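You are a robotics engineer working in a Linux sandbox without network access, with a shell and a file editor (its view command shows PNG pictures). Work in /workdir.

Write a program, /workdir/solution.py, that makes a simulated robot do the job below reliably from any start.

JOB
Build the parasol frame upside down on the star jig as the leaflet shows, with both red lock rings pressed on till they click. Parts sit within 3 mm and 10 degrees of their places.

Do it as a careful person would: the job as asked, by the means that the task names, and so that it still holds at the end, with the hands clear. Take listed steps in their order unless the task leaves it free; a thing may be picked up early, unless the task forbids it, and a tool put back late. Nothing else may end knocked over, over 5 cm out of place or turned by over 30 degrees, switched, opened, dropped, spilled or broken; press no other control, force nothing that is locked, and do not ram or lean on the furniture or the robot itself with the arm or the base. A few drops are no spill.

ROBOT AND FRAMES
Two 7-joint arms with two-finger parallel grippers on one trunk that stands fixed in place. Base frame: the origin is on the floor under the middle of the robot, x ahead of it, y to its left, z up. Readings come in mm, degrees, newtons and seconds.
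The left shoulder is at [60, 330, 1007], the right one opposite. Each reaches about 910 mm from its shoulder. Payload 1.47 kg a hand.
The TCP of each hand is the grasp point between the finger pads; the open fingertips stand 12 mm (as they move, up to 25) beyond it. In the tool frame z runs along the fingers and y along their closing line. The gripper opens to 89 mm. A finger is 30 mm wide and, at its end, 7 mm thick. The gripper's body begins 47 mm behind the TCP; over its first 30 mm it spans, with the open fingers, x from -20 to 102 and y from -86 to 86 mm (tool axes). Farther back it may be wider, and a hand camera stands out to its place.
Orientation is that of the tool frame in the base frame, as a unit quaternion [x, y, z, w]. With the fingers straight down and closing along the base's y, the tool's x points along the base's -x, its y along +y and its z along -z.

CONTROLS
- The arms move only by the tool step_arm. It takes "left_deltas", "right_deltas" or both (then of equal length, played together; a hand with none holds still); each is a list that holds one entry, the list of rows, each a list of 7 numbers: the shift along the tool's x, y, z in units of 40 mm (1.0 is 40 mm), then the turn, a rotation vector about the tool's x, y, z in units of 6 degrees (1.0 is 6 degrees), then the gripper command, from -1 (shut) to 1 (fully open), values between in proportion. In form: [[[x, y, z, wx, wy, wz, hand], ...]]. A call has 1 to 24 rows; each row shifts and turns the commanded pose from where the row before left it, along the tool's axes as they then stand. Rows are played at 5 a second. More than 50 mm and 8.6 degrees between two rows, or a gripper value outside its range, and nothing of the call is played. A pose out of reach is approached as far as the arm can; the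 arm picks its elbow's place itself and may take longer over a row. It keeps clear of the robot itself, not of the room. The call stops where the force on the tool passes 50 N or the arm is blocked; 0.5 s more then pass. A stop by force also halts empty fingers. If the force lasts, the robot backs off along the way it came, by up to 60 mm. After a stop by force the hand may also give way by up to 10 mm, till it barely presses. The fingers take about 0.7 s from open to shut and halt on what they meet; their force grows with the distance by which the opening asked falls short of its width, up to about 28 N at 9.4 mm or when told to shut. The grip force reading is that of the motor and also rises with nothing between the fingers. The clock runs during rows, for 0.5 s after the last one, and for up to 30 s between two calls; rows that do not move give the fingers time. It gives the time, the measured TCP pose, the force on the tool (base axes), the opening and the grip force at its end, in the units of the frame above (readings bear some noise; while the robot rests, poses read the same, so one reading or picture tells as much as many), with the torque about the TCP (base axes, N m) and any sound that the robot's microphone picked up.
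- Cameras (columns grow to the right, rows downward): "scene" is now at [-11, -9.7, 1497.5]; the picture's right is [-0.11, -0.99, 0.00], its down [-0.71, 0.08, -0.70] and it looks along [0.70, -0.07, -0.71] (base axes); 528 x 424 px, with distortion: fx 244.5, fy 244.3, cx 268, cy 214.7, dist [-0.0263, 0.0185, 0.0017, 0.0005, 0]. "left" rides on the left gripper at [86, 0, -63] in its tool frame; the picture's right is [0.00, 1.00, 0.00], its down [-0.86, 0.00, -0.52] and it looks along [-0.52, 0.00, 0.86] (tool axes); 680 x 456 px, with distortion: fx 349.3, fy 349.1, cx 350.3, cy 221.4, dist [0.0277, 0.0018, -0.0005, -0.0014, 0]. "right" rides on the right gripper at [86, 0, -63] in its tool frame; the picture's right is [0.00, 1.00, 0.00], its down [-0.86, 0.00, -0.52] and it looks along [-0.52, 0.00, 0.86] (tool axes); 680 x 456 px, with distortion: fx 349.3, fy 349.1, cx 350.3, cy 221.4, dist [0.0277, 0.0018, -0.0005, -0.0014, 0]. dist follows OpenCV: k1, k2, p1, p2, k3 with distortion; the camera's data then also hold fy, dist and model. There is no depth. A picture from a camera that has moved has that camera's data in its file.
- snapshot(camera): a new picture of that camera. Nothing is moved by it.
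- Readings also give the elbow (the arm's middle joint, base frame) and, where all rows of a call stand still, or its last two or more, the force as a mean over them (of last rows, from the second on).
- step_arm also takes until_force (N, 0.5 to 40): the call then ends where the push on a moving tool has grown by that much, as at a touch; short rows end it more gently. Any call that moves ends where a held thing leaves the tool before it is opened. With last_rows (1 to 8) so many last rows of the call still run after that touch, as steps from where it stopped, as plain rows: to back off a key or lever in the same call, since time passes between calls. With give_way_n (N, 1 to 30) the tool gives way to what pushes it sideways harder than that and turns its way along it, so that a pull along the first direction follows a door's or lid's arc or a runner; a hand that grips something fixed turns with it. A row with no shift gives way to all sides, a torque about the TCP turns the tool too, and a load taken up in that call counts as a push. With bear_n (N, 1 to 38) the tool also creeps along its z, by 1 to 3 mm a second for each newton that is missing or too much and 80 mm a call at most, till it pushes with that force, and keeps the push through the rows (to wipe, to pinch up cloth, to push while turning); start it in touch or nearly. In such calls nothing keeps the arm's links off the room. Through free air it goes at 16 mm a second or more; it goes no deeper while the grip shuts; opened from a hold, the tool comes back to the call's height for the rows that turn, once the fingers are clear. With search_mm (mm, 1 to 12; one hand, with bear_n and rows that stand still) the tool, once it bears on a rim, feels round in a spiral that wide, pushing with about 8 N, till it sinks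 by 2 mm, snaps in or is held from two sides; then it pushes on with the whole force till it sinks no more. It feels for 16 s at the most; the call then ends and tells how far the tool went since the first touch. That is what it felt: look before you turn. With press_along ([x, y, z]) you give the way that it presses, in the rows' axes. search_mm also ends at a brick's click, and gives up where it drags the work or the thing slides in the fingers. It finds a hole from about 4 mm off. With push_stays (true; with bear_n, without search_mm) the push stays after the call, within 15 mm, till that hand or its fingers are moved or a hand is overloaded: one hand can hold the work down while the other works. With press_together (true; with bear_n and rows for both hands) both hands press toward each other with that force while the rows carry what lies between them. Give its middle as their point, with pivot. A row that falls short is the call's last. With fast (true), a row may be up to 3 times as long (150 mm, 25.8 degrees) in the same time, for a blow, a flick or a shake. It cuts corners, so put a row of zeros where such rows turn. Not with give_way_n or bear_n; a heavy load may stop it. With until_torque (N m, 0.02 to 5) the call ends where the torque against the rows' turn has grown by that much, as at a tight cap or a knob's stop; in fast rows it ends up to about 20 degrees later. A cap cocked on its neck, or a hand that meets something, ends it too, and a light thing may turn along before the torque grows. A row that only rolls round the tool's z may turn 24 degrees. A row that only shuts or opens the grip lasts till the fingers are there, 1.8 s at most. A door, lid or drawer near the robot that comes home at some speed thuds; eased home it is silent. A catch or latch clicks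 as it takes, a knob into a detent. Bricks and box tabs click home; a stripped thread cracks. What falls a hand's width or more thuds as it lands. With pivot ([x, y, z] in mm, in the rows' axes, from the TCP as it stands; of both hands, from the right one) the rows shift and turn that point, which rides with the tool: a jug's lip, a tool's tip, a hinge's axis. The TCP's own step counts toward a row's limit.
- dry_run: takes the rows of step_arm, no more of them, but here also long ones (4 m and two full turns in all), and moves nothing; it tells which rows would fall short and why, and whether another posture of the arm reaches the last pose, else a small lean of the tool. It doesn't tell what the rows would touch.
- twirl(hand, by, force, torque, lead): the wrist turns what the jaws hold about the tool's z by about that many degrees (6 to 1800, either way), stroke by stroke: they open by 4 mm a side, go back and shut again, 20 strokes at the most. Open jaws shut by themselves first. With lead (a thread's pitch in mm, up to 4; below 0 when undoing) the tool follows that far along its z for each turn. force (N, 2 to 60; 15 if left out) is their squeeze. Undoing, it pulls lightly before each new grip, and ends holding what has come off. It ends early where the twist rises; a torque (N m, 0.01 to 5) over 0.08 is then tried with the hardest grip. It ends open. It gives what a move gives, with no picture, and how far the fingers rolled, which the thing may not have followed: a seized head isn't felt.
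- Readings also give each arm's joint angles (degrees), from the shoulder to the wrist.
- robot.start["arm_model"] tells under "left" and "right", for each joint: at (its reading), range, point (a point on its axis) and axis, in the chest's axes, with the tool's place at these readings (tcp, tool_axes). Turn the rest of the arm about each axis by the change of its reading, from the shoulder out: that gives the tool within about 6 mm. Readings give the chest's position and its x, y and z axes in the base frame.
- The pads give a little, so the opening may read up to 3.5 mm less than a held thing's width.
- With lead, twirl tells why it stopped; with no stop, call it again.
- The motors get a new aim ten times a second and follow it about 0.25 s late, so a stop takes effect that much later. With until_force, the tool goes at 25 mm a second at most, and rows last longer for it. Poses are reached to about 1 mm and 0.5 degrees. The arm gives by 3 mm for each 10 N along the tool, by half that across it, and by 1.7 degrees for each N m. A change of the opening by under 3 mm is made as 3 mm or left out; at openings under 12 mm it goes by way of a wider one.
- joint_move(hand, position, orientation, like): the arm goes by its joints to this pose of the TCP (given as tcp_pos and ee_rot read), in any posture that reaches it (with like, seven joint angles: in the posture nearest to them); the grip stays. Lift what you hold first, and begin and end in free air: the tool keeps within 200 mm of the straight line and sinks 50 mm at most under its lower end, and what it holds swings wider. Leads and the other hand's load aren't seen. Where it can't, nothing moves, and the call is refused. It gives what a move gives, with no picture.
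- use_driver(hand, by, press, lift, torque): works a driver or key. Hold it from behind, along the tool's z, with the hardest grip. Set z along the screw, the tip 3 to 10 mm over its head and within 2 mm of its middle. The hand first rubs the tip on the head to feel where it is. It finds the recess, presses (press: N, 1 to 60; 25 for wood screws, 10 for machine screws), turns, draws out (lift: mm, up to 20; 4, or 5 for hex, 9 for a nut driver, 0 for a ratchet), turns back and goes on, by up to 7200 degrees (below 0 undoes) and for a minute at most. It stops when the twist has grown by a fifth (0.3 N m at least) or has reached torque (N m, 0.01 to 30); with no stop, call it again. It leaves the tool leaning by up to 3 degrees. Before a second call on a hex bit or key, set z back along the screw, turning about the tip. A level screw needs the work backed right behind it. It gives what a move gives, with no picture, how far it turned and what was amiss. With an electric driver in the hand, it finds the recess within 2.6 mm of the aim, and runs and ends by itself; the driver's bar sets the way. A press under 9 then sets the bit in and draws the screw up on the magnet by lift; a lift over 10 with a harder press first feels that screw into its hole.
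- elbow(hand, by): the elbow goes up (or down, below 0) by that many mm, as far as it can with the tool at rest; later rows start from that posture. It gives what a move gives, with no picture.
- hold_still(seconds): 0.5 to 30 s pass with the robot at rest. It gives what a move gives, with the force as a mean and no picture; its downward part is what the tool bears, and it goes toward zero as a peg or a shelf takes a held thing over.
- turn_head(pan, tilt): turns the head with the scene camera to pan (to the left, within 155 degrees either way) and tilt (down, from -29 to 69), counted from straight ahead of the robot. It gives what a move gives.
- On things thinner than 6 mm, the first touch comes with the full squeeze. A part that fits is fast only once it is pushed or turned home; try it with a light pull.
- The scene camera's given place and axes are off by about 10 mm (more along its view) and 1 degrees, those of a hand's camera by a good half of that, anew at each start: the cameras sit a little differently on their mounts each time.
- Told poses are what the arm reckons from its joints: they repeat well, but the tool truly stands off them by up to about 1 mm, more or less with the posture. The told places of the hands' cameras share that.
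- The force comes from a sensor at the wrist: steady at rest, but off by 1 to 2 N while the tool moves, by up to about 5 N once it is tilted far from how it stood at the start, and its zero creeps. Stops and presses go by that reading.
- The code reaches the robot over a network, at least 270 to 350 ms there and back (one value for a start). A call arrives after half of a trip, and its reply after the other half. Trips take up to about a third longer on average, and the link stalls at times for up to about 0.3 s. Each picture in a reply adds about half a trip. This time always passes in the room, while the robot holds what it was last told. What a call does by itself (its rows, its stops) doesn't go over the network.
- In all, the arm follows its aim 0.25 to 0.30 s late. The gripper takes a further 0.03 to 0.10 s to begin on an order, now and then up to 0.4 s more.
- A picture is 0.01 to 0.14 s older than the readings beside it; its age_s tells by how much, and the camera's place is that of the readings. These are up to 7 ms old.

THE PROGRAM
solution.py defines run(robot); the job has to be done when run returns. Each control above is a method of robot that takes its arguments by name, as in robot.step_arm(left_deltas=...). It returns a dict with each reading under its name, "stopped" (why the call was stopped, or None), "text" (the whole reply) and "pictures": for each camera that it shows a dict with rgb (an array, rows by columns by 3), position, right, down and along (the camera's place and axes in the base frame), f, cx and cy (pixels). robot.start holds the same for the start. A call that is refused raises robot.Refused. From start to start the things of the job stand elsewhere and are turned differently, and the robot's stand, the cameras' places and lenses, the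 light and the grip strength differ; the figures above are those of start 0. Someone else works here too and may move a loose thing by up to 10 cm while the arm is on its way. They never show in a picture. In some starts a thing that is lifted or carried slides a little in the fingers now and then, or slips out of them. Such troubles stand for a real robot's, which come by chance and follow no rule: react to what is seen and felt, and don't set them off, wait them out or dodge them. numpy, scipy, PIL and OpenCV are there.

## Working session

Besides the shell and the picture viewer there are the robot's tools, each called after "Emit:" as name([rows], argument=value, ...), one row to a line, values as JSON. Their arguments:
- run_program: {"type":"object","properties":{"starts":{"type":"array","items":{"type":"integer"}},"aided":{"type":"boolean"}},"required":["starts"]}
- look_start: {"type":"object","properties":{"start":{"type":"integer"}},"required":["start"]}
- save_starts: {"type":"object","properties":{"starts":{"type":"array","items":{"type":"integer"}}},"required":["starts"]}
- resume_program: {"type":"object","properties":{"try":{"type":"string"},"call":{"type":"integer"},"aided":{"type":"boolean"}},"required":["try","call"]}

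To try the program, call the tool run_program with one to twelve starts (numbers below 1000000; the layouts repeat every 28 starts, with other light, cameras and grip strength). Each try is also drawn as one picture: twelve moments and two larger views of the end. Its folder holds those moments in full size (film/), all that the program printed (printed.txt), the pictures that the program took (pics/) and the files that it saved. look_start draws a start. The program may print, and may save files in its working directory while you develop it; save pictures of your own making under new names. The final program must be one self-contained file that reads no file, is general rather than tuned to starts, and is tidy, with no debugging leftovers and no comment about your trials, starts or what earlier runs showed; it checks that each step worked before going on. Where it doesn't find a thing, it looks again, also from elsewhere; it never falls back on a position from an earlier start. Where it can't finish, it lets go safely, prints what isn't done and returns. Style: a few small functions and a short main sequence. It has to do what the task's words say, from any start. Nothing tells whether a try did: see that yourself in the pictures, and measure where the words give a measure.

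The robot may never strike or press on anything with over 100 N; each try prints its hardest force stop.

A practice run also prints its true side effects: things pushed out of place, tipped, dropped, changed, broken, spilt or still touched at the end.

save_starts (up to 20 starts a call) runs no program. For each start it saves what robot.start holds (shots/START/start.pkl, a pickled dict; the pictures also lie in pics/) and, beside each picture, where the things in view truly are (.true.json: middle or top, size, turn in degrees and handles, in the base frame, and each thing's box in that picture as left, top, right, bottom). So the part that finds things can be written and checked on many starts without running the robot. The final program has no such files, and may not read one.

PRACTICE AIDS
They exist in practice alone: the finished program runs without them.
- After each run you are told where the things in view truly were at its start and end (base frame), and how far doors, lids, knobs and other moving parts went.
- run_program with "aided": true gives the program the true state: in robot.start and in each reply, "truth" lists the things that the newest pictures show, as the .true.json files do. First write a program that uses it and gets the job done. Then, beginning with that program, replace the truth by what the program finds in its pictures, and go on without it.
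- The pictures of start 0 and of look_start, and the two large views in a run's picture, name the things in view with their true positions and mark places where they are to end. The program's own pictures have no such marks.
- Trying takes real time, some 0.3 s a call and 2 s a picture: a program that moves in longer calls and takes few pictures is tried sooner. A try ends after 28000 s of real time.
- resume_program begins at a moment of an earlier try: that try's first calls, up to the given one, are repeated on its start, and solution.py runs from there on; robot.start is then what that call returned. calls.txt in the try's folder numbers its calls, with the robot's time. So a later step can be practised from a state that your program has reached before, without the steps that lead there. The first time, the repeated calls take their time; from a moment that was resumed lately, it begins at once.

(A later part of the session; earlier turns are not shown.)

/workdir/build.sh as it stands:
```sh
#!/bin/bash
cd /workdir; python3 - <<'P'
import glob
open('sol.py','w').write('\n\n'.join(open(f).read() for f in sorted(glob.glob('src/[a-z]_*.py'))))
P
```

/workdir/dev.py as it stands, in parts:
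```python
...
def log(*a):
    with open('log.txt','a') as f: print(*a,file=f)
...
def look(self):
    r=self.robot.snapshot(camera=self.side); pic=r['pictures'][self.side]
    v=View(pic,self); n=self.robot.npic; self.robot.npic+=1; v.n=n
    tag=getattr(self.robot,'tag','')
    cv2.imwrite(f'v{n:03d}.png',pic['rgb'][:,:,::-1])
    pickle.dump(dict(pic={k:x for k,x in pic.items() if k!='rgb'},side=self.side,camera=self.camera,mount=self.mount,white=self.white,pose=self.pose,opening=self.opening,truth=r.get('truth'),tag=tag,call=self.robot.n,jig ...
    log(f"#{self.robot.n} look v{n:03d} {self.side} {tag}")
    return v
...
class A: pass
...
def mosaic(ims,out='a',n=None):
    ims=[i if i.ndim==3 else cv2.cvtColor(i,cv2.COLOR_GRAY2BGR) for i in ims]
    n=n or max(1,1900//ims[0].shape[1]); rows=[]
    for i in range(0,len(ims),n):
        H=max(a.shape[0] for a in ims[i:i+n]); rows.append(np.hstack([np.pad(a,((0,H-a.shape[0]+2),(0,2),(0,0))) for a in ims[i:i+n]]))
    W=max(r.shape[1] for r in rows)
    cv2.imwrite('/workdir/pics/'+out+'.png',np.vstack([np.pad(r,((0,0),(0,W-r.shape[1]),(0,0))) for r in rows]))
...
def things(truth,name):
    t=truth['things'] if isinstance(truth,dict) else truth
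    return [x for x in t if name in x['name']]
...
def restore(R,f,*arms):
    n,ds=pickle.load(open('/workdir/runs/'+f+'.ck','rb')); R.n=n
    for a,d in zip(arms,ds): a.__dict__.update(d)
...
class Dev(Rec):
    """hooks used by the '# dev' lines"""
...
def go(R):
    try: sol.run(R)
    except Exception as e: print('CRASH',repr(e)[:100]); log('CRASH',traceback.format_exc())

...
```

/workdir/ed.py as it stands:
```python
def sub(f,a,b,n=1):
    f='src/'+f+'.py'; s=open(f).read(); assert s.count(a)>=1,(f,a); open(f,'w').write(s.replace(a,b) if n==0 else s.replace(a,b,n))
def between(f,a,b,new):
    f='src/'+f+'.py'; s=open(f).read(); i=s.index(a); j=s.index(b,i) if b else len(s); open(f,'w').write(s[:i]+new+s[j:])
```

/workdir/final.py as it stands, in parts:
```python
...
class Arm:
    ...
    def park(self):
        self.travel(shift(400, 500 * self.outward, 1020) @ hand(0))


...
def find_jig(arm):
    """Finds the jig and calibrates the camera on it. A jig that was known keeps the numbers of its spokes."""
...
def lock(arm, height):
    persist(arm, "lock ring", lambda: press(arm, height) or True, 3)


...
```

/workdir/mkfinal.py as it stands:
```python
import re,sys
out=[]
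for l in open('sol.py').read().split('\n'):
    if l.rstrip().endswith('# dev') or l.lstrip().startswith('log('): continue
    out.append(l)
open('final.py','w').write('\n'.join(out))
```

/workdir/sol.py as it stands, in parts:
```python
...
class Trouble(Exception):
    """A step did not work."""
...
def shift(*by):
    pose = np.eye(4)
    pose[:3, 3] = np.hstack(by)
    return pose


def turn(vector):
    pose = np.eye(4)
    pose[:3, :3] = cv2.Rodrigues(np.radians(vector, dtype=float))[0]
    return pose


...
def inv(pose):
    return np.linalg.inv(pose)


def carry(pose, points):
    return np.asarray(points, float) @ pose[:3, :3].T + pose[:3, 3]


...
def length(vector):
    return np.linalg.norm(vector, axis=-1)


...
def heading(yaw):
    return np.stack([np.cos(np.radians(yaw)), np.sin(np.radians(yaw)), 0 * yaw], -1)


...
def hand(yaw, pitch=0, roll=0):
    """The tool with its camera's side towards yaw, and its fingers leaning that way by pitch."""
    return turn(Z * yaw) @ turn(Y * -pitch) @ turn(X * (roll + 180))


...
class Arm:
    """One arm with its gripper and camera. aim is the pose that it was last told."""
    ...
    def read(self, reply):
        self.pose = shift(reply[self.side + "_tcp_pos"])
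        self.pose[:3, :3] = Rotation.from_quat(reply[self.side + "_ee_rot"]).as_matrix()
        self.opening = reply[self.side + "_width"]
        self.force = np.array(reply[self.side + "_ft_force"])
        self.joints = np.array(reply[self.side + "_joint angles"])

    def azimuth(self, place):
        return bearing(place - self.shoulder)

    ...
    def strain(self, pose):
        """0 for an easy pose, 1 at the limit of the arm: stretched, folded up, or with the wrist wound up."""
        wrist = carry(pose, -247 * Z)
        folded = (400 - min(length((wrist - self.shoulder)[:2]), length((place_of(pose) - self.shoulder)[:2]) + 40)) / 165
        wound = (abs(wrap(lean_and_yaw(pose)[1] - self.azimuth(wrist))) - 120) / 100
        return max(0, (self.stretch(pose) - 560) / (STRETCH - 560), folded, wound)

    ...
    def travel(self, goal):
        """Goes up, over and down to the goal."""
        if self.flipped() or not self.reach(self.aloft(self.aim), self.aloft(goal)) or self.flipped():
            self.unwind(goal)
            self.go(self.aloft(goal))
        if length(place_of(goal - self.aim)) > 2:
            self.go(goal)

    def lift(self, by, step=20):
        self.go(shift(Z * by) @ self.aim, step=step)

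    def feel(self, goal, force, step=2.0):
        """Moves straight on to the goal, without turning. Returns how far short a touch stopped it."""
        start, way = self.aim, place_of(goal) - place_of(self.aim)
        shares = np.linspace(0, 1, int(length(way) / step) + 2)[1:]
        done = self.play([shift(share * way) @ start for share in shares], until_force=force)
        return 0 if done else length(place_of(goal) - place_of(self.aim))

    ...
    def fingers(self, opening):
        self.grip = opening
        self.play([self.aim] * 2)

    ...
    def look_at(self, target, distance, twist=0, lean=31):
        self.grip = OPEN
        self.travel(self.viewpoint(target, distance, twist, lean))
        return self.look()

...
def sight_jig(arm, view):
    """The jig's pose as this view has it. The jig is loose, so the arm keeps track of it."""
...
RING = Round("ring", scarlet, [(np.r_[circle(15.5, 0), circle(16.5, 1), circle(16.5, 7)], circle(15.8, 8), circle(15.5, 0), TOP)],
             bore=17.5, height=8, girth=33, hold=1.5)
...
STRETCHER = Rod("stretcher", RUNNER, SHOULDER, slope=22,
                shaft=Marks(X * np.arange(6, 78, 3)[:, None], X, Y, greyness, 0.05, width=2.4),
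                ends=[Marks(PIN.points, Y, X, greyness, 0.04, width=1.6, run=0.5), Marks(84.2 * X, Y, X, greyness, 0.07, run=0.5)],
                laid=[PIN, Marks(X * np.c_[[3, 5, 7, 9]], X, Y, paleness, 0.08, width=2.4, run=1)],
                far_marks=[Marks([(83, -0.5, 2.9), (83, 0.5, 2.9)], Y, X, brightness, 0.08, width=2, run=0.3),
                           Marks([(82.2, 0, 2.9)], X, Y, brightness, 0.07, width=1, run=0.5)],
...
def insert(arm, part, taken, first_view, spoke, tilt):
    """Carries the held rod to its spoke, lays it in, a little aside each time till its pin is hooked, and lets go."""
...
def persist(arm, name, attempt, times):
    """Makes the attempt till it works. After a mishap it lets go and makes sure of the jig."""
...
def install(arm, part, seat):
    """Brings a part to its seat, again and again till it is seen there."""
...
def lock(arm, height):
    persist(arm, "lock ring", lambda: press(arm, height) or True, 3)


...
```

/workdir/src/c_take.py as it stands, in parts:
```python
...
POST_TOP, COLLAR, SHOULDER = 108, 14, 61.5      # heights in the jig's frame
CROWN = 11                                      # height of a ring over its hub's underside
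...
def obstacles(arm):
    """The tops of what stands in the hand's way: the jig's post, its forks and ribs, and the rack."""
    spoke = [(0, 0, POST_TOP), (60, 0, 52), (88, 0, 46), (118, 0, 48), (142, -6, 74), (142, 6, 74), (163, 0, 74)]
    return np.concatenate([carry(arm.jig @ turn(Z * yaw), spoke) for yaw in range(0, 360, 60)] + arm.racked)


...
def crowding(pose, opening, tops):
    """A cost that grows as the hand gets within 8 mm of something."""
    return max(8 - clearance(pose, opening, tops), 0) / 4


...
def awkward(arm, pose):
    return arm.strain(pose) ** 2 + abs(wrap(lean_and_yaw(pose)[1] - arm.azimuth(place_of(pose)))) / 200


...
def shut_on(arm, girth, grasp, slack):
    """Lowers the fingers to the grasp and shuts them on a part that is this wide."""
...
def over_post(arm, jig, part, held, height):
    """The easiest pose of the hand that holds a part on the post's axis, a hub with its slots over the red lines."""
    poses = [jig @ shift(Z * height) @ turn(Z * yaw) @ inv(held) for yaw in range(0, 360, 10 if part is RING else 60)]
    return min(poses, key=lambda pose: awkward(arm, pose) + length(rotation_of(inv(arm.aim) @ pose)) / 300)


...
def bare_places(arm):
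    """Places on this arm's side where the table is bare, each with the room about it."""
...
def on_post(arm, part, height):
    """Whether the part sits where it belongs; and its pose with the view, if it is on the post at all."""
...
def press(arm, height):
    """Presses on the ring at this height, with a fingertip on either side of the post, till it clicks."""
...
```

View /workdir/pics/a.png

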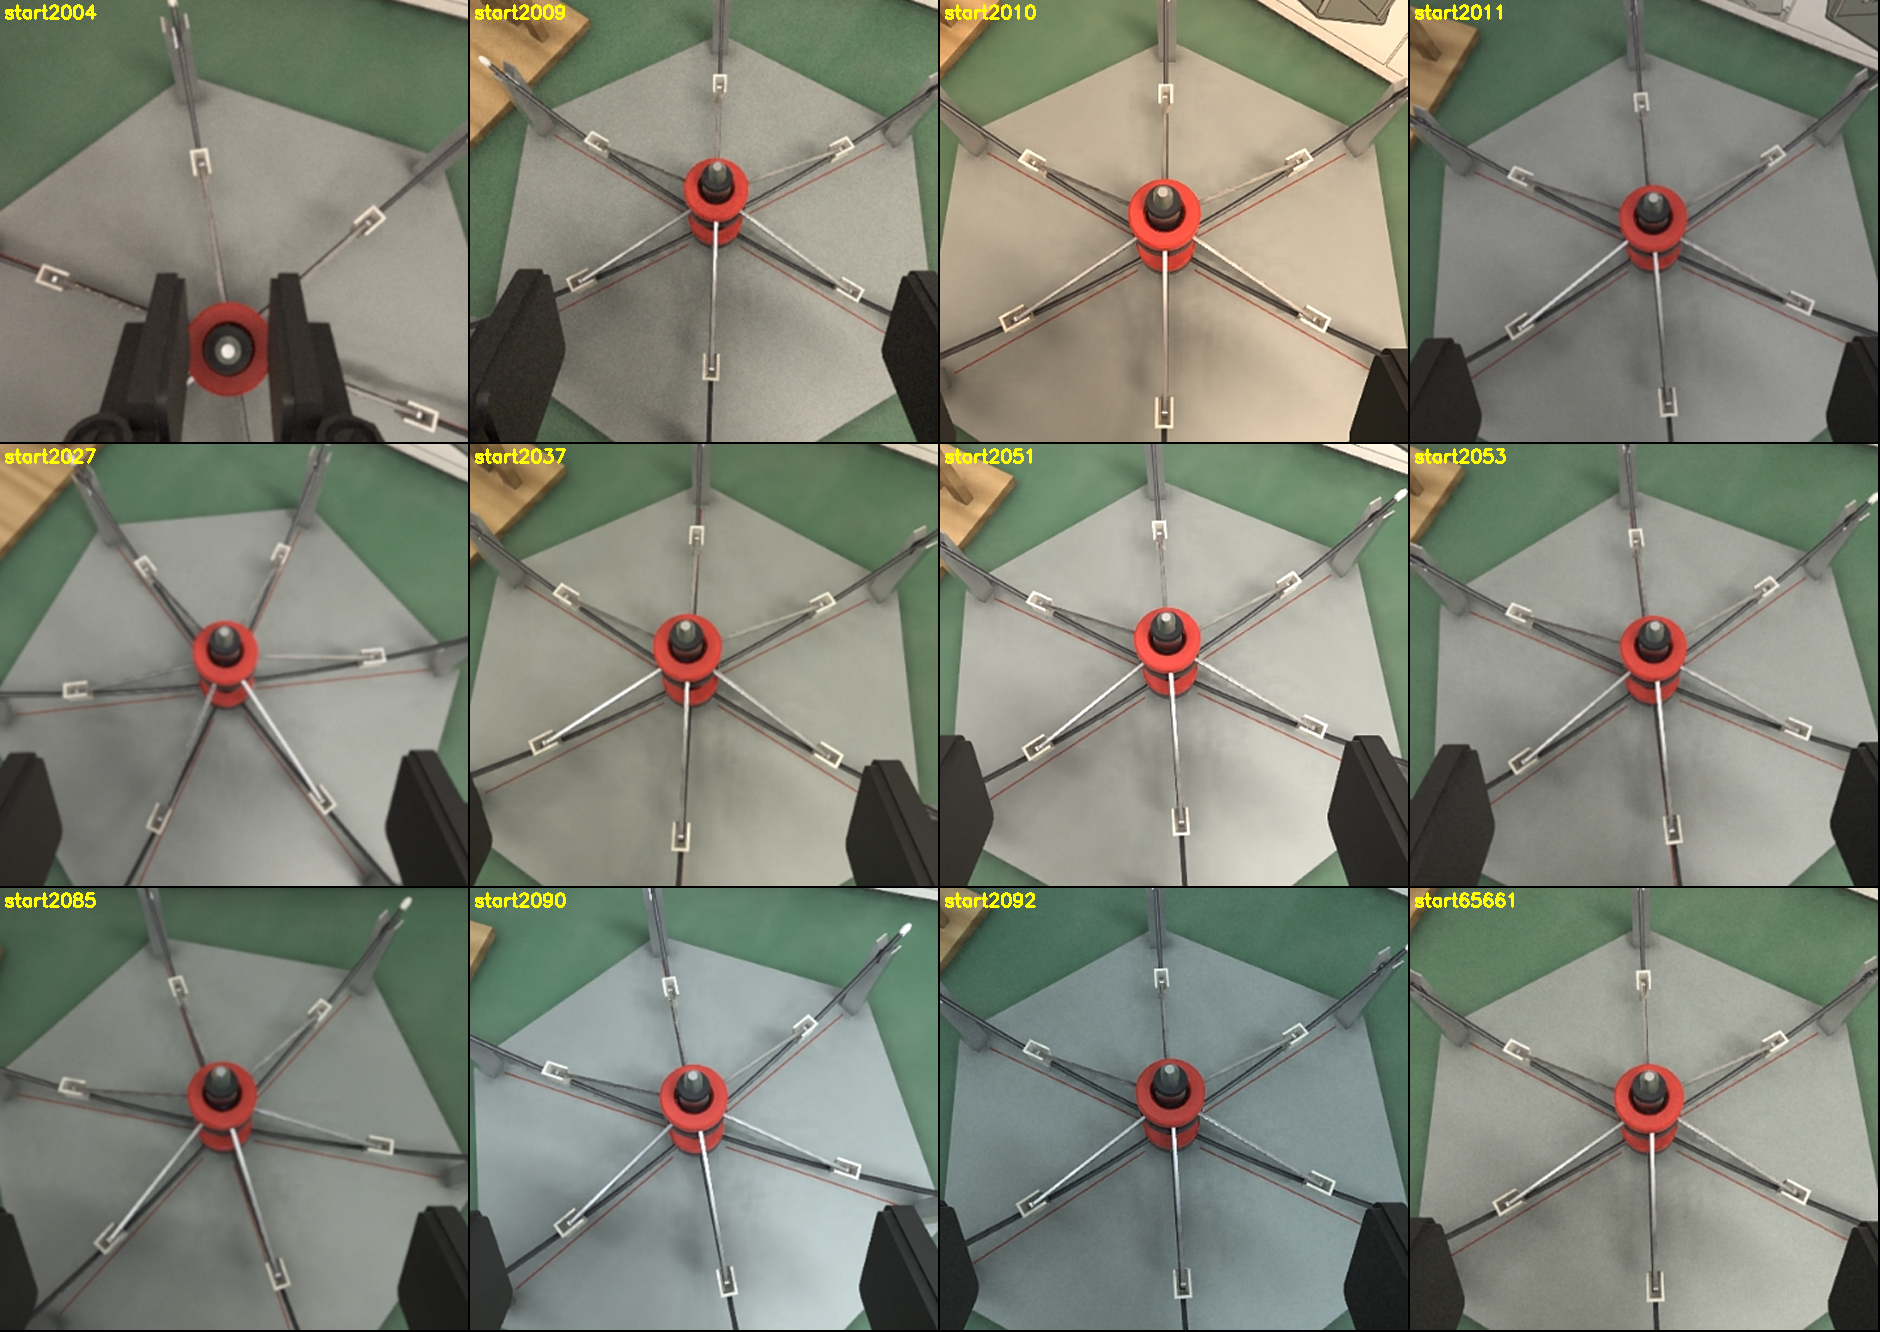

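View /workdir/pics/leaf0.png

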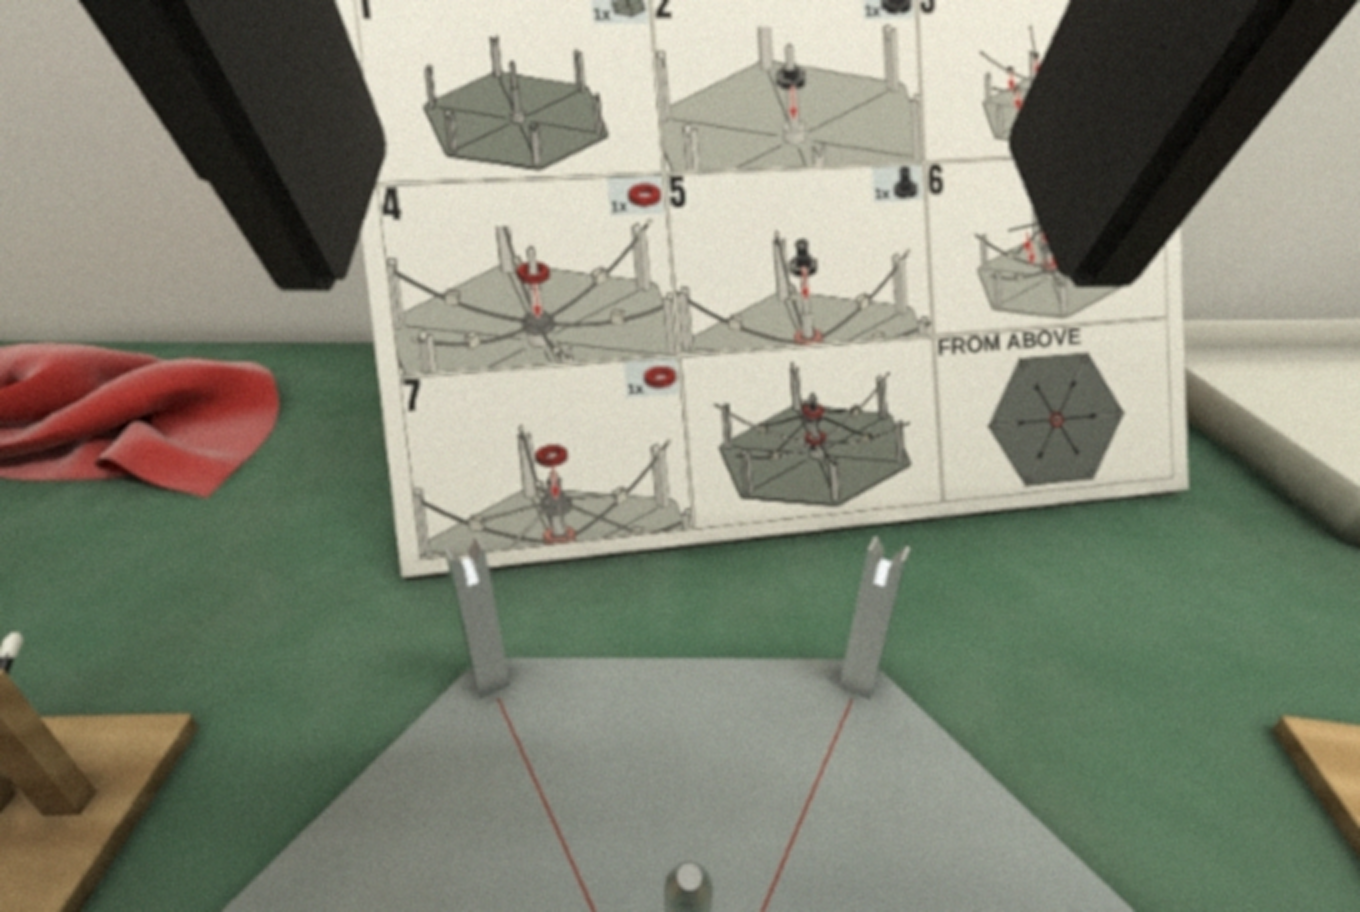

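Emit:
resume_program(try="062_start2004", call=660, aided=true)

```text
start 2004: the program ran to its end; ended at 1330 s after 5 calls; force stops 0; side effects: none; picture: runs/065_start2004/film.png
truly, at the start (base frame, mm): star jig middle [615.0, -115.0, 797.0], turned -90.0 degrees; wide notch middle [484.0, 228.0, 759.0], turned -49.0 degrees; wide runner middle [458.0, -493.0, 762.0], turned -152.0 degrees; curved rib middle [618.0, 230.0, 785.0], turned 5.0 degrees; silver stretcher middle [606.0, -351.0, 761.0], turned 3.0 degrees; curved rib middle [620.0, 204.0, 785.0], turned 5.0 degrees; silver stretcher middle [608.0, -377.0, 761.0], turned 3.0 degrees; curved rib middle [622.0, 179.0, 785.0], turned 5.0 degrees; silver stretcher middle [609.0, -403.0, 761.0], turned 3.0 degrees; curved rib middle [624.0, 153.0, 785.0], turned 5.0 degrees; silver stretcher middle [611.0, -429.0, 761.0], turned 3.0 degrees; curved rib middle [626.0, 127.0, 785.0], turned 5.0 degrees; silver stretcher middle [612.0, -455.0, 761.0], turned 3.0 degrees; curved rib middle [629.0, 101.0, 785.0], turned 5.0 degrees; silver stretcher middle [614.0, -481.0, 761.0], turned 3.0 degrees; red lock ring middle [461.0, 113.0, 749.0], turned -66.0 degrees
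truly, at the end (base frame, mm): star jig middle [615.0, -115.0, 797.0], turned -90.0 degrees; wide runner middle [615.0, -115.0, 826.0], turned 30.0 degrees; curved rib middle [690.0, -157.0, 793.0], turned -30.0 degrees; silver stretcher middle [657.0, -91.0, 800.0], turned 30.0 degrees; curved rib middle [615.0, -200.0, 793.0], turned -90.0 degrees; silver stretcher middle [615.0, -66.0, 800.0], turned 90.0 degrees; curved rib middle [542.0, -157.0, 792.0], turned -150.0 degrees; silver stretcher middle [573.0, -91.0, 800.0], turned 150.0 degrees; curved rib middle [541.0, -72.0, 792.0], turned 150.0 degrees; silver stretcher middle [573.0, -139.0, 800.0], turned -150.0 degrees; curved rib middle [615.0, -29.0, 792.0], turned 90.0 degrees; silver stretcher middle [615.0, -164.0, 800.0], turned -90.0 degrees; curved rib middle [689.0, -72.0, 792.0], turned 30.0 degrees; silver stretcher middle [658.0, -139.0, 800.0], turned -30.0 degrees; red lock ring middle [615.0, -114.0, 775.0], turned -117.0 degrees; red lock ring middle [615.0, -115.0, 823.0], turned 79.0 degrees
```

```bash
cd /workdir; cp old/final_057.py solution.py; cut -c1-460 $(ls -td runs/*/ | head -1)log.txt
```

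```text
#14 step_arm right n=6  t=1325.1 [609.1, -116.4, 925.4] F [0.8, 3.3, 1.3] w 41.6 gf 0.1 j [24, 10, -2, 135, 4, -10, -3]  
#15 step_arm right n=5  t=1326.9 [608.9, -116.6, 865.9] F [1.1, 2.6, 1.1] w 41.6 gf 0.2 j [22, 19, 0, 136, 3, -20, -2]  
[{'name': 'red lock ring', 'centre': [615.0, -114.0, 775.0], 'size': [33.0, 33.0, 8.0], 'yaw': -117.0, 'tilt': 0, 'foot_top_z': [771.0, 779.0]}, {'name': 'red lock ring', 'centre': [615.0, -115.0, 823.0], 'size': [33.0, 33.0, 8.0], 'yaw': 79.0, 'tilt': 180, 'foot_top_z': [819.0, 827.0]}]
#16 step_arm right n=7  t=1329.6 [609.1, -116.7, 851.1] F [1.1, 2.7, 1.1] w 41.6 gf 0.0 j [22, 22, 0, 136, 3, -22, -2]  
[{'name': 'red lock ring', 'centre': [615.0, -114.0, 775.0], 'size': [33.0, 33.0, 8.0], 'yaw': -117.0, 'tilt': 0, 'foot_top_z': [771.0, 779.0]}, {'name': 'red lock ring', 'centre': [615.0, -115.0, 823.0], 'size': [33.0, 33.0, 8.0], 'yaw': 79.0, 'tilt': 180, 'foot_top_z': [819.0, 827.0]}]
```

```bash
cd /workdir; cat > /tmp/e.py <<'E'
from ed import *
s=open('src/c_take.py').read()
s+='''

def turn_over(arm, height):
    """Takes a ring off the post and turns it over on the table: onto its edge and, with a new grip, on from there."""
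    arm.robot.tag = "turn over"  # dev
    if not on_post(arm, RING, height)[0]:
        return
    tops, bare = obstacles(arm), np.array([place for place, _ in bare_places(arm)])

    def hold(place, yaw, pitch, high):
        return shift(place + high * Z) @ hand(yaw, pitch) @ shift(12, 0, -22)

    def cost(place, yaw):
        poses = [hold(place, yaw, *how) for how in ((62, 5), (-28, 17), (-28, 45))]
        covered = sum(min(length(bare - place - way * heading(yaw)).min(), 60) for way in (-110, -50, 50, 120))
        return sum(10 * (arm.strain(pose) > 0.9) + awkward(arm, pose) + crowding(pose, 40, tops) for pose in poses) + covered / 100

    place, yaw = min(((place, arm.azimuth(place) + swing) for place in bare[::3] for swing in range(-90, 91, 30)), key=lambda way: cost(*way))
    log('turn over', place, yaw, cost(place, yaw))
    if cost(place, yaw) > 10:
        raise Trouble("there is no room to turn it over")
    held = inv(shift(Z * 5) @ hand(0, 45) @ shift(12, 0, -22))
    arm.grip = RING.girth + 8
    arm.travel(over_post(arm, arm.jig, RING, held, POST_TOP))
    shut_on(arm, RING.girth, over_post(arm, sight_jig(arm, arm.look()), RING, held, height - 1), 3)
    arm.lift(POST_TOP + 12 - height, step=8)
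    arm.travel(hold(place, yaw, 45, 30))
    for pitch, high, again in ((45, 5, True), (-28, 17, True), (-20, 14, False)):
        arm.go(hold(place, yaw, pitch, 30), step=10)
        arm.feel(hold(place, yaw, pitch, high), 2, step=2)
        arm.fingers(RING.girth + 5)
        log(pitch, things(arm.robot.snapshot(camera='right').get('truth') or [], 'ring')[1:])
        if again:
            arm.go(*(hold(place, yaw, lean, high) for lean in np.linspace(pitch, 62, 4)[1:]))
            arm.fingers(0)
            arm.lift(30 - high)
    arm.lost_at = place
    arm.lift(50)
'''
open('src/c_take.py','w').write(s)
sub('f_main','''    persist(arm, "lock ring", lambda: press(arm, height) or True, 3)
''','''    """Presses the ring home. One that will not click lies upside down: it is turned over and put on again."""
    for again in range(3):
        if again:
            persist(arm, "turning the ring over", lambda: turn_over(arm, height) or True, 3)
            install(arm, RING, height)
        with contextlib.suppress(Trouble):
            return persist(arm, "lock ring", lambda: press(arm, height) or True, 3)
    raise Trouble("the ring did not click")
''')
E
PYTHONPATH=. python3 /tmp/e.py; ./build.sh; echo "sol.things=things" >> dev.py
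cat > solution.py <<'E'
import sys; sys.path.insert(0,'/workdir')
from dev import *
def run(robot):
    R=Dev(robot); L,A=Arm(R,'left'),Arm(R,'right')
    try:
        restore(R,'063_start2004/cal',L,A); A.read(robot.start); A.aim=A.pose
        A.racked=[carry(shift(606-42+1.6*i,-353-26*i,761)@turn(Z*3),STRETCHER.rack) for i in range(6)]
        turn_over(A,SHOULDER+CROWN)
        A.look_at(A.lost_at,250); log(things(robot.snapshot(camera='right')['truth'],'ring'))
    except Exception: log(traceback.format_exc())
E
```

```text
(no output)
```

Emit:
resume_program(try="062_start2004", call=660, aided=true)

```text
start 2004: the program ran to its end; ended at 1400 s after 40 calls; force stops 0; side effects: none; picture: runs/066_start2004/film.png
truly, at the start (base frame, mm): star jig middle [615.0, -115.0, 797.0], turned -90.0 degrees; wide notch middle [484.0, 228.0, 759.0], turned -49.0 degrees; wide runner middle [458.0, -493.0, 762.0], turned -152.0 degrees; curved rib middle [618.0, 230.0, 785.0], turned 5.0 degrees; silver stretcher middle [606.0, -351.0, 761.0], turned 3.0 degrees; curved rib middle [620.0, 204.0, 785.0], turned 5.0 degrees; silver stretcher middle [608.0, -377.0, 761.0], turned 3.0 degrees; curved rib middle [622.0, 179.0, 785.0], turned 5.0 degrees; silver stretcher middle [609.0, -403.0, 761.0], turned 3.0 degrees; curved rib middle [624.0, 153.0, 785.0], turned 5.0 degrees; silver stretcher middle [611.0, -429.0, 761.0], turned 3.0 degrees; curved rib middle [626.0, 127.0, 785.0], turned 5.0 degrees; silver stretcher middle [612.0, -455.0, 761.0], turned 3.0 degrees; curved rib middle [629.0, 101.0, 785.0], turned 5.0 degrees; silver stretcher middle [614.0, -481.0, 761.0], turned 3.0 degrees; red lock ring middle [461.0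, 113.0, 749.0], turned -66.0 degrees
truly, at the end (base frame, mm): star jig middle [615.0, -115.0, 797.0], turned -90.0 degrees; wide runner middle [615.0, -114.0, 826.0], turned 33.0 degrees; curved rib middle [690.0, -157.0, 793.0], turned -30.0 degrees; curved rib middle [615.0, -200.0, 793.0], turned -90.0 degrees; curved rib middle [542.0, -157.0, 792.0], turned -150.0 degrees; curved rib middle [541.0, -72.0, 792.0], turned 150.0 degrees; curved rib middle [615.0, -29.0, 792.0], turned 90.0 degrees; curved rib middle [689.0, -72.0, 792.0], turned 30.0 degrees; red lock ring middle [615.0, -114.0, 775.0], turned -117.0 degrees; red lock ring middle [543.0, -545.0, 744.0], turned 107.0 degrees; stretcher holder middle [591.0, -418.0, 752.0], turned -87.0 degrees
```

```bash
cd /workdir; cp solution.py exp3.py; cp old/final_057.py solution.py; D=$(ls -td runs/*/ | head -1); cut -c1-330 ${D}log.txt; python3 - $D <<'E'
import sys; from dev import *
fs=sorted(glob.glob(sys.argv[1]+'pics/*.png'))
mosaic([cv2.resize(cv2.imread(f),None,fx=.68,fy=.68) for f in fs[1:]],'a',4)
E
```

```text
#14 step_arm right n=5  t=1324.5 [540.8, -143.8, 925.4] F [1.1, 3.0, 1.4] w 88.8 gf 0.1 j [22, 1, -1, 153, -2, -24, 1]  
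#15 look v000 right after ring
on_post [-0.46  0.29 72.27  0.    0.    2.86] 0.25318226
#16 step_arm right n=11  t=1328.0 [461.3, -362.4, 1071.7] F [0.7, 2.2, 0.4] w 88.8 gf 0.1 j [7, -39, -10, 145, -10, 43, 7]  
#17 look v001 right after ring
turn over [ 542.29 -546.94  740.42] 5.78114472614196 1.2423305429552536
#18 step_arm right n=12  t=1332.6 [609.2, -117.0, 924.9] F [1.2, 2.4, 1.2] w 40.9 gf 0.1 j [28, 10, -9, 135, -11, -10, 12]  
#19 step_arm right n=4  t=1334.3 [608.8, -117.0, 882.6] F [1.2, 2.8, 1.3] w 40.9 gf 0.1 j [30, 17, -11, 136, -9, -18, 11]  
#20 look v002 right after ring
#21 step_arm right n=4  t=1336.5 [607.9, -116.7, 866.8] F [1.1, 2.9, 1.3] w 40.9 gf 0.0 j [31, 20, -12, 136, -9, -20, 11]  
#22 step_arm right n=7 {'until_force': 3} t=1338.7 [608.4, -115.8, 846.5] F [0.9, 2.7, 1.7] w 40.9 gf 0.0 j [31, 23, -11, 135, -8, -24, 11]  
#23 step_arm right n=2  t=1340.1 [608.5, -116.2, 846.7] F [1.5, 1.9, 1.4] w 32.3 gf 25.0 j [32, 23, -12, 135, -7, -23, 10]  
#24 step_arm right n=9  t=1342.8 [608.1, -115.5, 894.8] F [0.8, 2.9, 1.0] w 32.3 gf 24.9 j [32, 15, -12, 136, -8, -16, 9]  
#25 step_arm right n=16  t=1346.8 [536.7, -548.1, 924.2] F [1.1, 2.9, 0.5] w 32.3 gf 24.4 j [-56, 17, 11, 120, -111, -34, 71]  
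#26 step_arm right n=5  t=1348.7 [537.1, -547.6, 994.8] F [1.1, 2.8, 0.9] w 32.3 gf 25.1 j [-50, 12, 6, 110, -125, -41, 92]  
REFUSED unwind
REFUSED unwind
#27 step_arm right n=5  t=1351.1 [537.1, -547.7, 924.7] F [0.8, 2.7, 0.5] w 32.3 gf 24.7 j [-54, 16, 8, 120, -111, -34, 71]  
#28 step_arm right n=6  t=1353.1 [536.8, -547.3, 794.1] F [1.1, 2.9, 0.7] w 32.3 gf 25.0 j [-59, 33, 14, 133, -67, -31, 15]  
#29 step_arm right n=2  t=1354.3 [536.9, -547.5, 794.3] F [1.2, 3.0, 0.7] w 32.3 gf 24.9 j [-59, 33, 14, 133, -67, -31, 15]  
#30 step_arm right n=13 {'until_force': 2} t=1357.8 [536.8, -547.7, 768.4] F [1.1, 2.9, 1.0] w 32.3 gf 25.3 j [-56, 37, 11, 133, -61, -33, 9]  
#31 step_arm right n=2  t=1359.2 [536.8, -547.7, 768.4] F [0.9, 3.1, 0.6] w 37.6 gf 0.1 j [-56, 37, 11, 133, -61, -33, 9]  
45 [{'name': 'red lock ring', 'centre': [544.0, -547.0, 744.0], 'size': [33.0, 33.0, 8.0], 'yaw': 64.0, 'tilt': 180, 'foot_top_z': [740.0, 748.0]}]
#33 step_arm right n=10  t=1362.5 [530.3, -548.2, 765.3] F [1.2, 3.8, 0.7] w 37.6 gf 0.0 j [-58, 50, 9, 133, -54, -57, -6]  
#34 step_arm right n=2  t=1364.0 [530.3, -548.1, 765.2] F [1.2, 4.0, 1.0] w 32.3 gf 25.1 j [-58, 50, 9, 133, -54, -57, -6]  
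#35 step_arm right n=5  t=1365.8 [530.0, -548.3, 789.6] F [1.3, 3.9, 0.9] w 32.3 gf 25.1 j [-58, 45, 10, 135, -56, -56, -4]  
#36 step_arm right n=16  t=1370.2 [564.8, -544.0, 782.6] F [1.4, -0.7, 0.6] w 32.3 gf 24.7 j [-45, 58, 44, 72, -42, 93, -4]  
#37 step_arm right n=7 {'until_force': 2} t=1372.4 [565.5, -544.4, 770.4] F [1.3, -0.9, 1.0] w 32.3 gf 25.1 j [-44, 59, 43, 72, -43, 92, -4]  
#38 step_arm right n=2  t=1373.8 [565.5, -544.4, 770.4] F [1.2, -0.7, 0.5] w 37.6 gf 0.0 j [-44, 59, 43, 72, -43, 92, -4]  
-28 [{'name': 'red lock ring', 'centre': [545.0, -546.0, 756.0], 'size': [33.0, 33.0, 8.0], 'yaw': 96.0, 'tilt': 90, 'foot_top_z': [733.0, 779.0]}]
#40 step_arm right n=22  t=1379.5 [530.5, -548.7, 777.5] F [1.5, 3.7, 0.8] w 37.6 gf 0.0 j [-61, 48, 13, 134, -55, -55, -7]  
#41 step_arm right n=2  t=1381.0 [530.5, -548.5, 777.3] F [1.4, 3.7, 0.5] w 32.3 gf 24.6 j [-61, 48, 13, 134, -55, -55, -7]  
#42 step_arm right n=4  t=1382.6 [530.3, -547.9, 790.1] F [0.9, 3.9, 0.8] w 32.3 gf 25.1 j [-62, 45, 13, 136, -56, -54, -6]  
#43 step_arm right n=15  t=1386.5 [562.5, -544.7, 786.1] F [1.1, -0.4, 0.4] w 32.3 gf 24.8 j [-53, 52, 47, 85, -42, 81, -2]  
#44 step_arm right n=8 {'until_force': 2} t=1389.0 [561.8, -544.5, 770.3] F [0.9, -0.3, 0.7] w 32.3 gf 25.4 j [-53, 54, 46, 85, -43, 80, -2]  
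#45 step_arm right n=2  t=1390.6 [561.8, -544.4, 770.4] F [0.9, -0.7, 0.6] w 37.6 gf 0.0 j [-53, 54, 46, 85, -43, 80, -2]  
-20 [{'name': 'red lock ring', 'centre': [543.0, -545.0, 744.0], 'size': [33.0, 33.0, 8.0], 'yaw': 107.0, 'tilt': 0, 'foot_top_z': [740.0, 748.0]}]
#47 step_arm right n=6  t=1393.1 [562.2, -544.6, 819.8] F [1.2, -0.4, 0.3] w 37.6 gf 0.0 j [-54, 50, 49, 84, -41, 84, -3]  
#48 step_arm right n=17  t=1397.3 [506.0, -530.3, 925.3] F [0.6, 2.1, -0.1] w 88.8 gf 0.0 j [-78, -13, 57, 145, 34, 13, -25]  
#49 step_arm right n=4  t=1399.0 [506.3, -530.4, 891.8] F [0.7, 1.8, 0.1] w 88.8 gf 0.1 j [-85, -5, 65, 147, 24, 5, -18]  
#50 look v003 right after ring
[{'name': 'red lock ring', 'centre': [615.0, -114.0, 775.0], 'size': [33.0, 33.0, 8.0], 'yaw': -117.0, 'tilt': 0, 'foot_top_z': [771.0, 779.0]}, {'name': 'red lock ring', 'centre': [543.0, -545.0, 744.0], 'size': [33.0, 33.0, 8.0], 'yaw': 107.0, 'tilt': 0, 'foot_top_z': [740.0, 748.0]}]
```

View /workdir/pics/a.png

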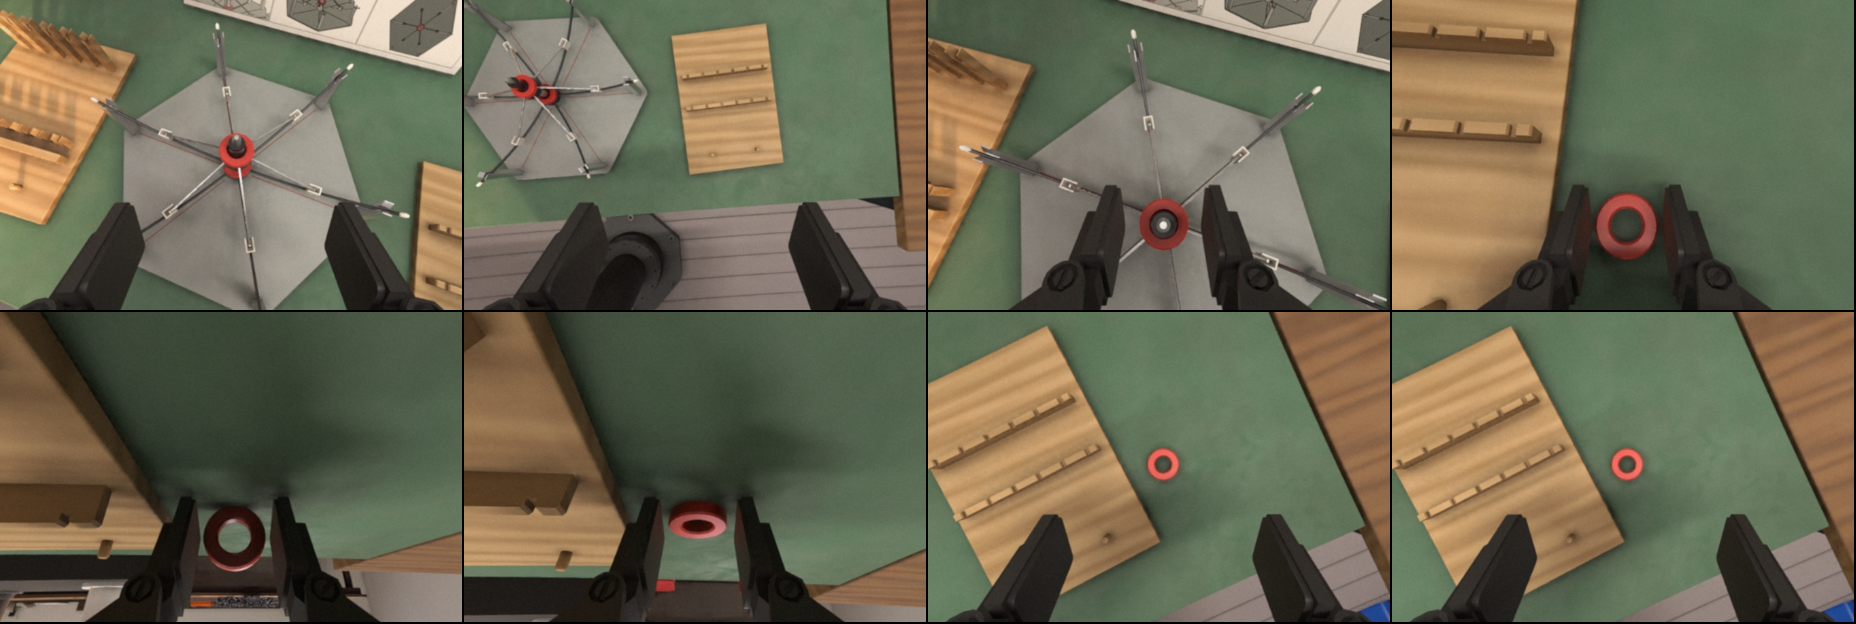

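```bash
cd /workdir; cat > /tmp/e.py <<'E'
s=open('src/c_take.py').read()
s=s[:s.index('def turn_over(')]+'''def by_corners(place, yaw, pitch, high):
    """The hand that pinches a ring, this high over the place, just inside its fingertips' corners."""
    return shift(place + high * Z) @ hand(yaw, pitch) @ shift(12, 0, -22)


def room_to_turn(arm):
    """A bare place, and a yaw at which the hand can swing to and fro there, close to the table."""
    tops, bare = obstacles(arm), np.array([place for place, _ in bare_places(arm)])

    def cost(place, yaw):
        poses = [by_corners(place, yaw, *how) for how in ((62, 5), (-28, 17), (-28, 45))]
        covered = sum(min(length(bare - place - way * heading(yaw)).min(), 60) for way in (-110, -50, 50, 120))
        return sum(10 * (arm.strain(pose) > 0.9) + awkward(arm, pose) + crowding(pose, 40, tops) for pose in poses) + covered / 100

    ways = [(place, arm.azimuth(place) + swing) for place in bare[::3] for swing in range(-90, 91, 30)]
    best = min(ways, key=lambda way: cost(*way), default=None)
    if best is None or cost(*best) > 10:
        raise Trouble("there is no room for it")
    return best


def take_off(arm, height):
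    """Draws a loose ring off the post."""
    held = inv(by_corners(0 * Z, 0, 45, 4))
    arm.grip = RING.girth + 8
    arm.travel(over_post(arm, arm.jig, RING, held, POST_TOP))
    shut_on(arm, RING.girth, over_post(arm, sight_jig(arm, arm.look()), RING, held, height), 3)
    arm.lift(POST_TOP + 12 - height, step=8)


def turn_over(arm, height):
    """Takes the ring off the post and lays it on the table. A new grip sets it on its edge, and another on its other face."""
    if not on_post(arm, RING, height)[0]:
        return
    place, yaw = room_to_turn(arm)
    take_off(arm, height)
    arm.travel(by_corners(place, yaw, 45, 30))
    for pitch, high, grip_again in ((45, 5, True), (-28, 17, True), (-20, 14, False)):
        arm.go(by_corners(place, yaw, pitch, 30), step=10)
        arm.feel(by_corners(place, yaw, pitch, high), 2, step=2)
        arm.fingers(RING.girth + 5)
        if grip_again:
            arm.go(*(by_corners(place, yaw, lean, high) for lean in np.linspace(pitch, 62, 4)[1:]))
            arm.fingers(0)
            arm.taken_at = arm.pose
            arm.lift(30 - high)
    arm.lost_at = place
    arm.lift(50)
'''
open('src/c_take.py','w').write(s)
E
python3 /tmp/e.py; ./build.sh; python3 mkfinal.py; diff old/final_057.py final.py; cp final.py old/final_067.py
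python3 - <<'E'
s=open('final.py').read()
s=s[:s.index('def run(robot):')]+'''def run(robot):
    left, right = Arm(robot, "left"), Arm(robot, "right")
    begin_at = find_jig(right)
    right.racked = [carry(shift(564 + 1.6 * i, -353 - 26 * i, 761) @ turn(Z * 3), STRETCHER.rack) for i in range(6)]
    lock(right, SHOULDER + CROWN)
    print("locked; heard:", [line for line in right.heard.split("\\n") if "heard" in line])
    right.look_at(carry(right.jig, Z * 60), 225, 0, 50)
    right.look_at(carry(right.jig, Z * 60), 300)
    right.park()
'''
open('solution.py','w').write(s)
E
```

```text
878a879
>     arm.heard = ""      # a ring may click as soon as it is laid on
960d960
<     arm.heard = ""
970a971,1020
> def by_corners(place, yaw, pitch, high):
>     """The hand that pinches a ring, this high over the place, just inside its fingertips' corners."""
>     return shift(place + high * Z) @ hand(yaw, pitch) @ shift(12, 0, -22)
> 
> 
> def room_to_turn(arm):
>     """A bare place, and a yaw at which the hand can swing to and fro there, close to the table."""
>     tops, bare = obstacles(arm), np.array([place for place, _ in bare_places(arm)])
> 
>     def cost(place, yaw):
>         poses = [by_corners(place, yaw, *how) for how in ((62, 5), (-28, 17), (-28, 45))]
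>         covered = sum(min(length(bare - place - way * heading(yaw)).min(), 60) for way in (-110, -50, 50, 120))
>         return sum(10 * (arm.strain(pose) > 0.9) + awkward(arm, pose) + crowding(pose, 40, tops) for pose in poses) + covered / 100
> 
>     ways = [(place, arm.azimuth(place) + swing) for place in bare[::3] for swing in range(-90, 91, 30)]
>     best = min(ways, key=lambda way: cost(*way), default=None)
>     if best is None or cost(*best) > 10:
>         raise Trouble("there is no room for it")
>     return best
> 
> 
> def take_off(arm, height):
>     """Draws a loose ring off the post."""
>     held = inv(by_corners(0 * Z, 0, 45, 4))
>     arm.grip = RING.girth + 8
>     arm.travel(over_post(arm, arm.jig, RING, held, POST_TOP))
>     shut_on(arm, RING.girth, over_post(arm, sight_jig(arm, arm.look()), RING, held, height), 3)
>     arm.lift(POST_TOP + 12 - height, step=8)
> 
> 
> def turn_over(arm, height):
>     """Takes the ring off the post and lays it on the table. A new grip sets it on its edge, and another on its other face."""
>     if not on_post(arm, RING, height)[0]:
>         return
>     place, yaw = room_to_turn(arm)
>     take_off(arm, height)
>     arm.travel(by_corners(place, yaw, 45, 30))
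>     for pitch, high, grip_again in ((45, 5, True), (-28, 17, True), (-20, 14, False)):
>         arm.go(by_corners(place, yaw, pitch, 30), step=10)
>         arm.feel(by_corners(place, yaw, pitch, high), 2, step=2)
>         arm.fingers(RING.girth + 5)
>         if grip_again:
>             arm.go(*(by_corners(place, yaw, lean, high) for lean in np.linspace(pitch, 62, 4)[1:]))
>             arm.fingers(0)
>             arm.taken_at = arm.pose
>             arm.lift(30 - high)
>     arm.lost_at = place
>     arm.lift(50)
> 
> 
1334c1384,1391
<     persist(arm, "lock ring", lambda: press(arm, height) or True, 3)
---
>     """Presses the ring home. One that will not click lies upside down: it is turned over and put on again."""
>     for again in range(3):
>         if again:
>             persist(arm, "turning the ring over", lambda: turn_over(arm, height) or True, 3)
>             install(arm, RING, height)
>         with contextlib.suppress(Trouble):
>             return persist(arm, "lock ring", lambda: press(arm, height) or True, 3)
>     raise Trouble("the ring did not click")
```

Emit:
resume_program(try="062_start2004", call=660)

```text
start 2004: the program ran to its end; ended at 1643 s after 154 calls; force stops 0; side effects: none; picture: runs/067_start2004/film.png
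truly, at the start (base frame, mm): star jig middle [615.0, -115.0, 797.0], turned -90.0 degrees; wide notch middle [484.0, 228.0, 759.0], turned -49.0 degrees; wide runner middle [458.0, -493.0, 762.0], turned -152.0 degrees; curved rib middle [618.0, 230.0, 785.0], turned 5.0 degrees; silver stretcher middle [606.0, -351.0, 761.0], turned 3.0 degrees; curved rib middle [620.0, 204.0, 785.0], turned 5.0 degrees; silver stretcher middle [608.0, -377.0, 761.0], turned 3.0 degrees; curved rib middle [622.0, 179.0, 785.0], turned 5.0 degrees; silver stretcher middle [609.0, -403.0, 761.0], turned 3.0 degrees; curved rib middle [624.0, 153.0, 785.0], turned 5.0 degrees; silver stretcher middle [611.0, -429.0, 761.0], turned 3.0 degrees; curved rib middle [626.0, 127.0, 785.0], turned 5.0 degrees; silver stretcher middle [612.0, -455.0, 761.0], turned 3.0 degrees; curved rib middle [629.0, 101.0, 785.0], turned 5.0 degrees; silver stretcher middle [614.0, -481.0, 761.0], turned 3.0 degrees; red lock ring middle [461.0, 113.0, 749.0], turned -66.0 degrees
truly, at the end (base frame, mm): star jig middle [615.0, -114.0, 797.0], turned -90.0 degrees; wide runner middle [615.0, -114.0, 826.0], turned 31.0 degrees; curved rib middle [690.0, -157.0, 792.0], turned -30.0 degrees; curved rib middle [615.0, -199.0, 792.0], turned -90.0 degrees; curved rib middle [542.0, -157.0, 792.0], turned -150.0 degrees; curved rib middle [542.0, -72.0, 792.0], turned 150.0 degrees; silver stretcher middle [573.0, -139.0, 800.0], turned -150.0 degrees; curved rib middle [615.0, -29.0, 792.0], turned 90.0 degrees; curved rib middle [690.0, -72.0, 792.0], turned 30.0 degrees; red lock ring middle [616.0, -114.0, 775.0], turned -117.0 degrees; red lock ring middle [615.0, -114.0, 823.0], turned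 -149.0 degrees; stretcher holder middle [591.0, -418.0, 752.0], turned -87.0 degrees
lock ring: it did not click
lock ring: it did not click
lock ring: it did not click
locked; heard: ['heard: snapclock: 1631.9']
```

```bash
cd /workdir; cp old/final_057.py solution.py; D=$(ls -td runs/*/ | head -1); python3 - $D <<'E'
import sys; from dev import *
fs=sorted(glob.glob(sys.argv[1]+'pics/*.png'))
mosaic([cv2.resize(cv2.imread(f),None,fx=.46,fy=.46,interpolation=cv2.INTER_AREA) for f in fs[-18:]]+[],'a',6)
mosaic([cv2.resize(cv2.imread(f)[40:420,130:570],None,fx=2,fy=2,interpolation=cv2.INTER_CUBIC) for f in fs[-2:]]+[],'b',2)
E
```

```text
(no output)
```

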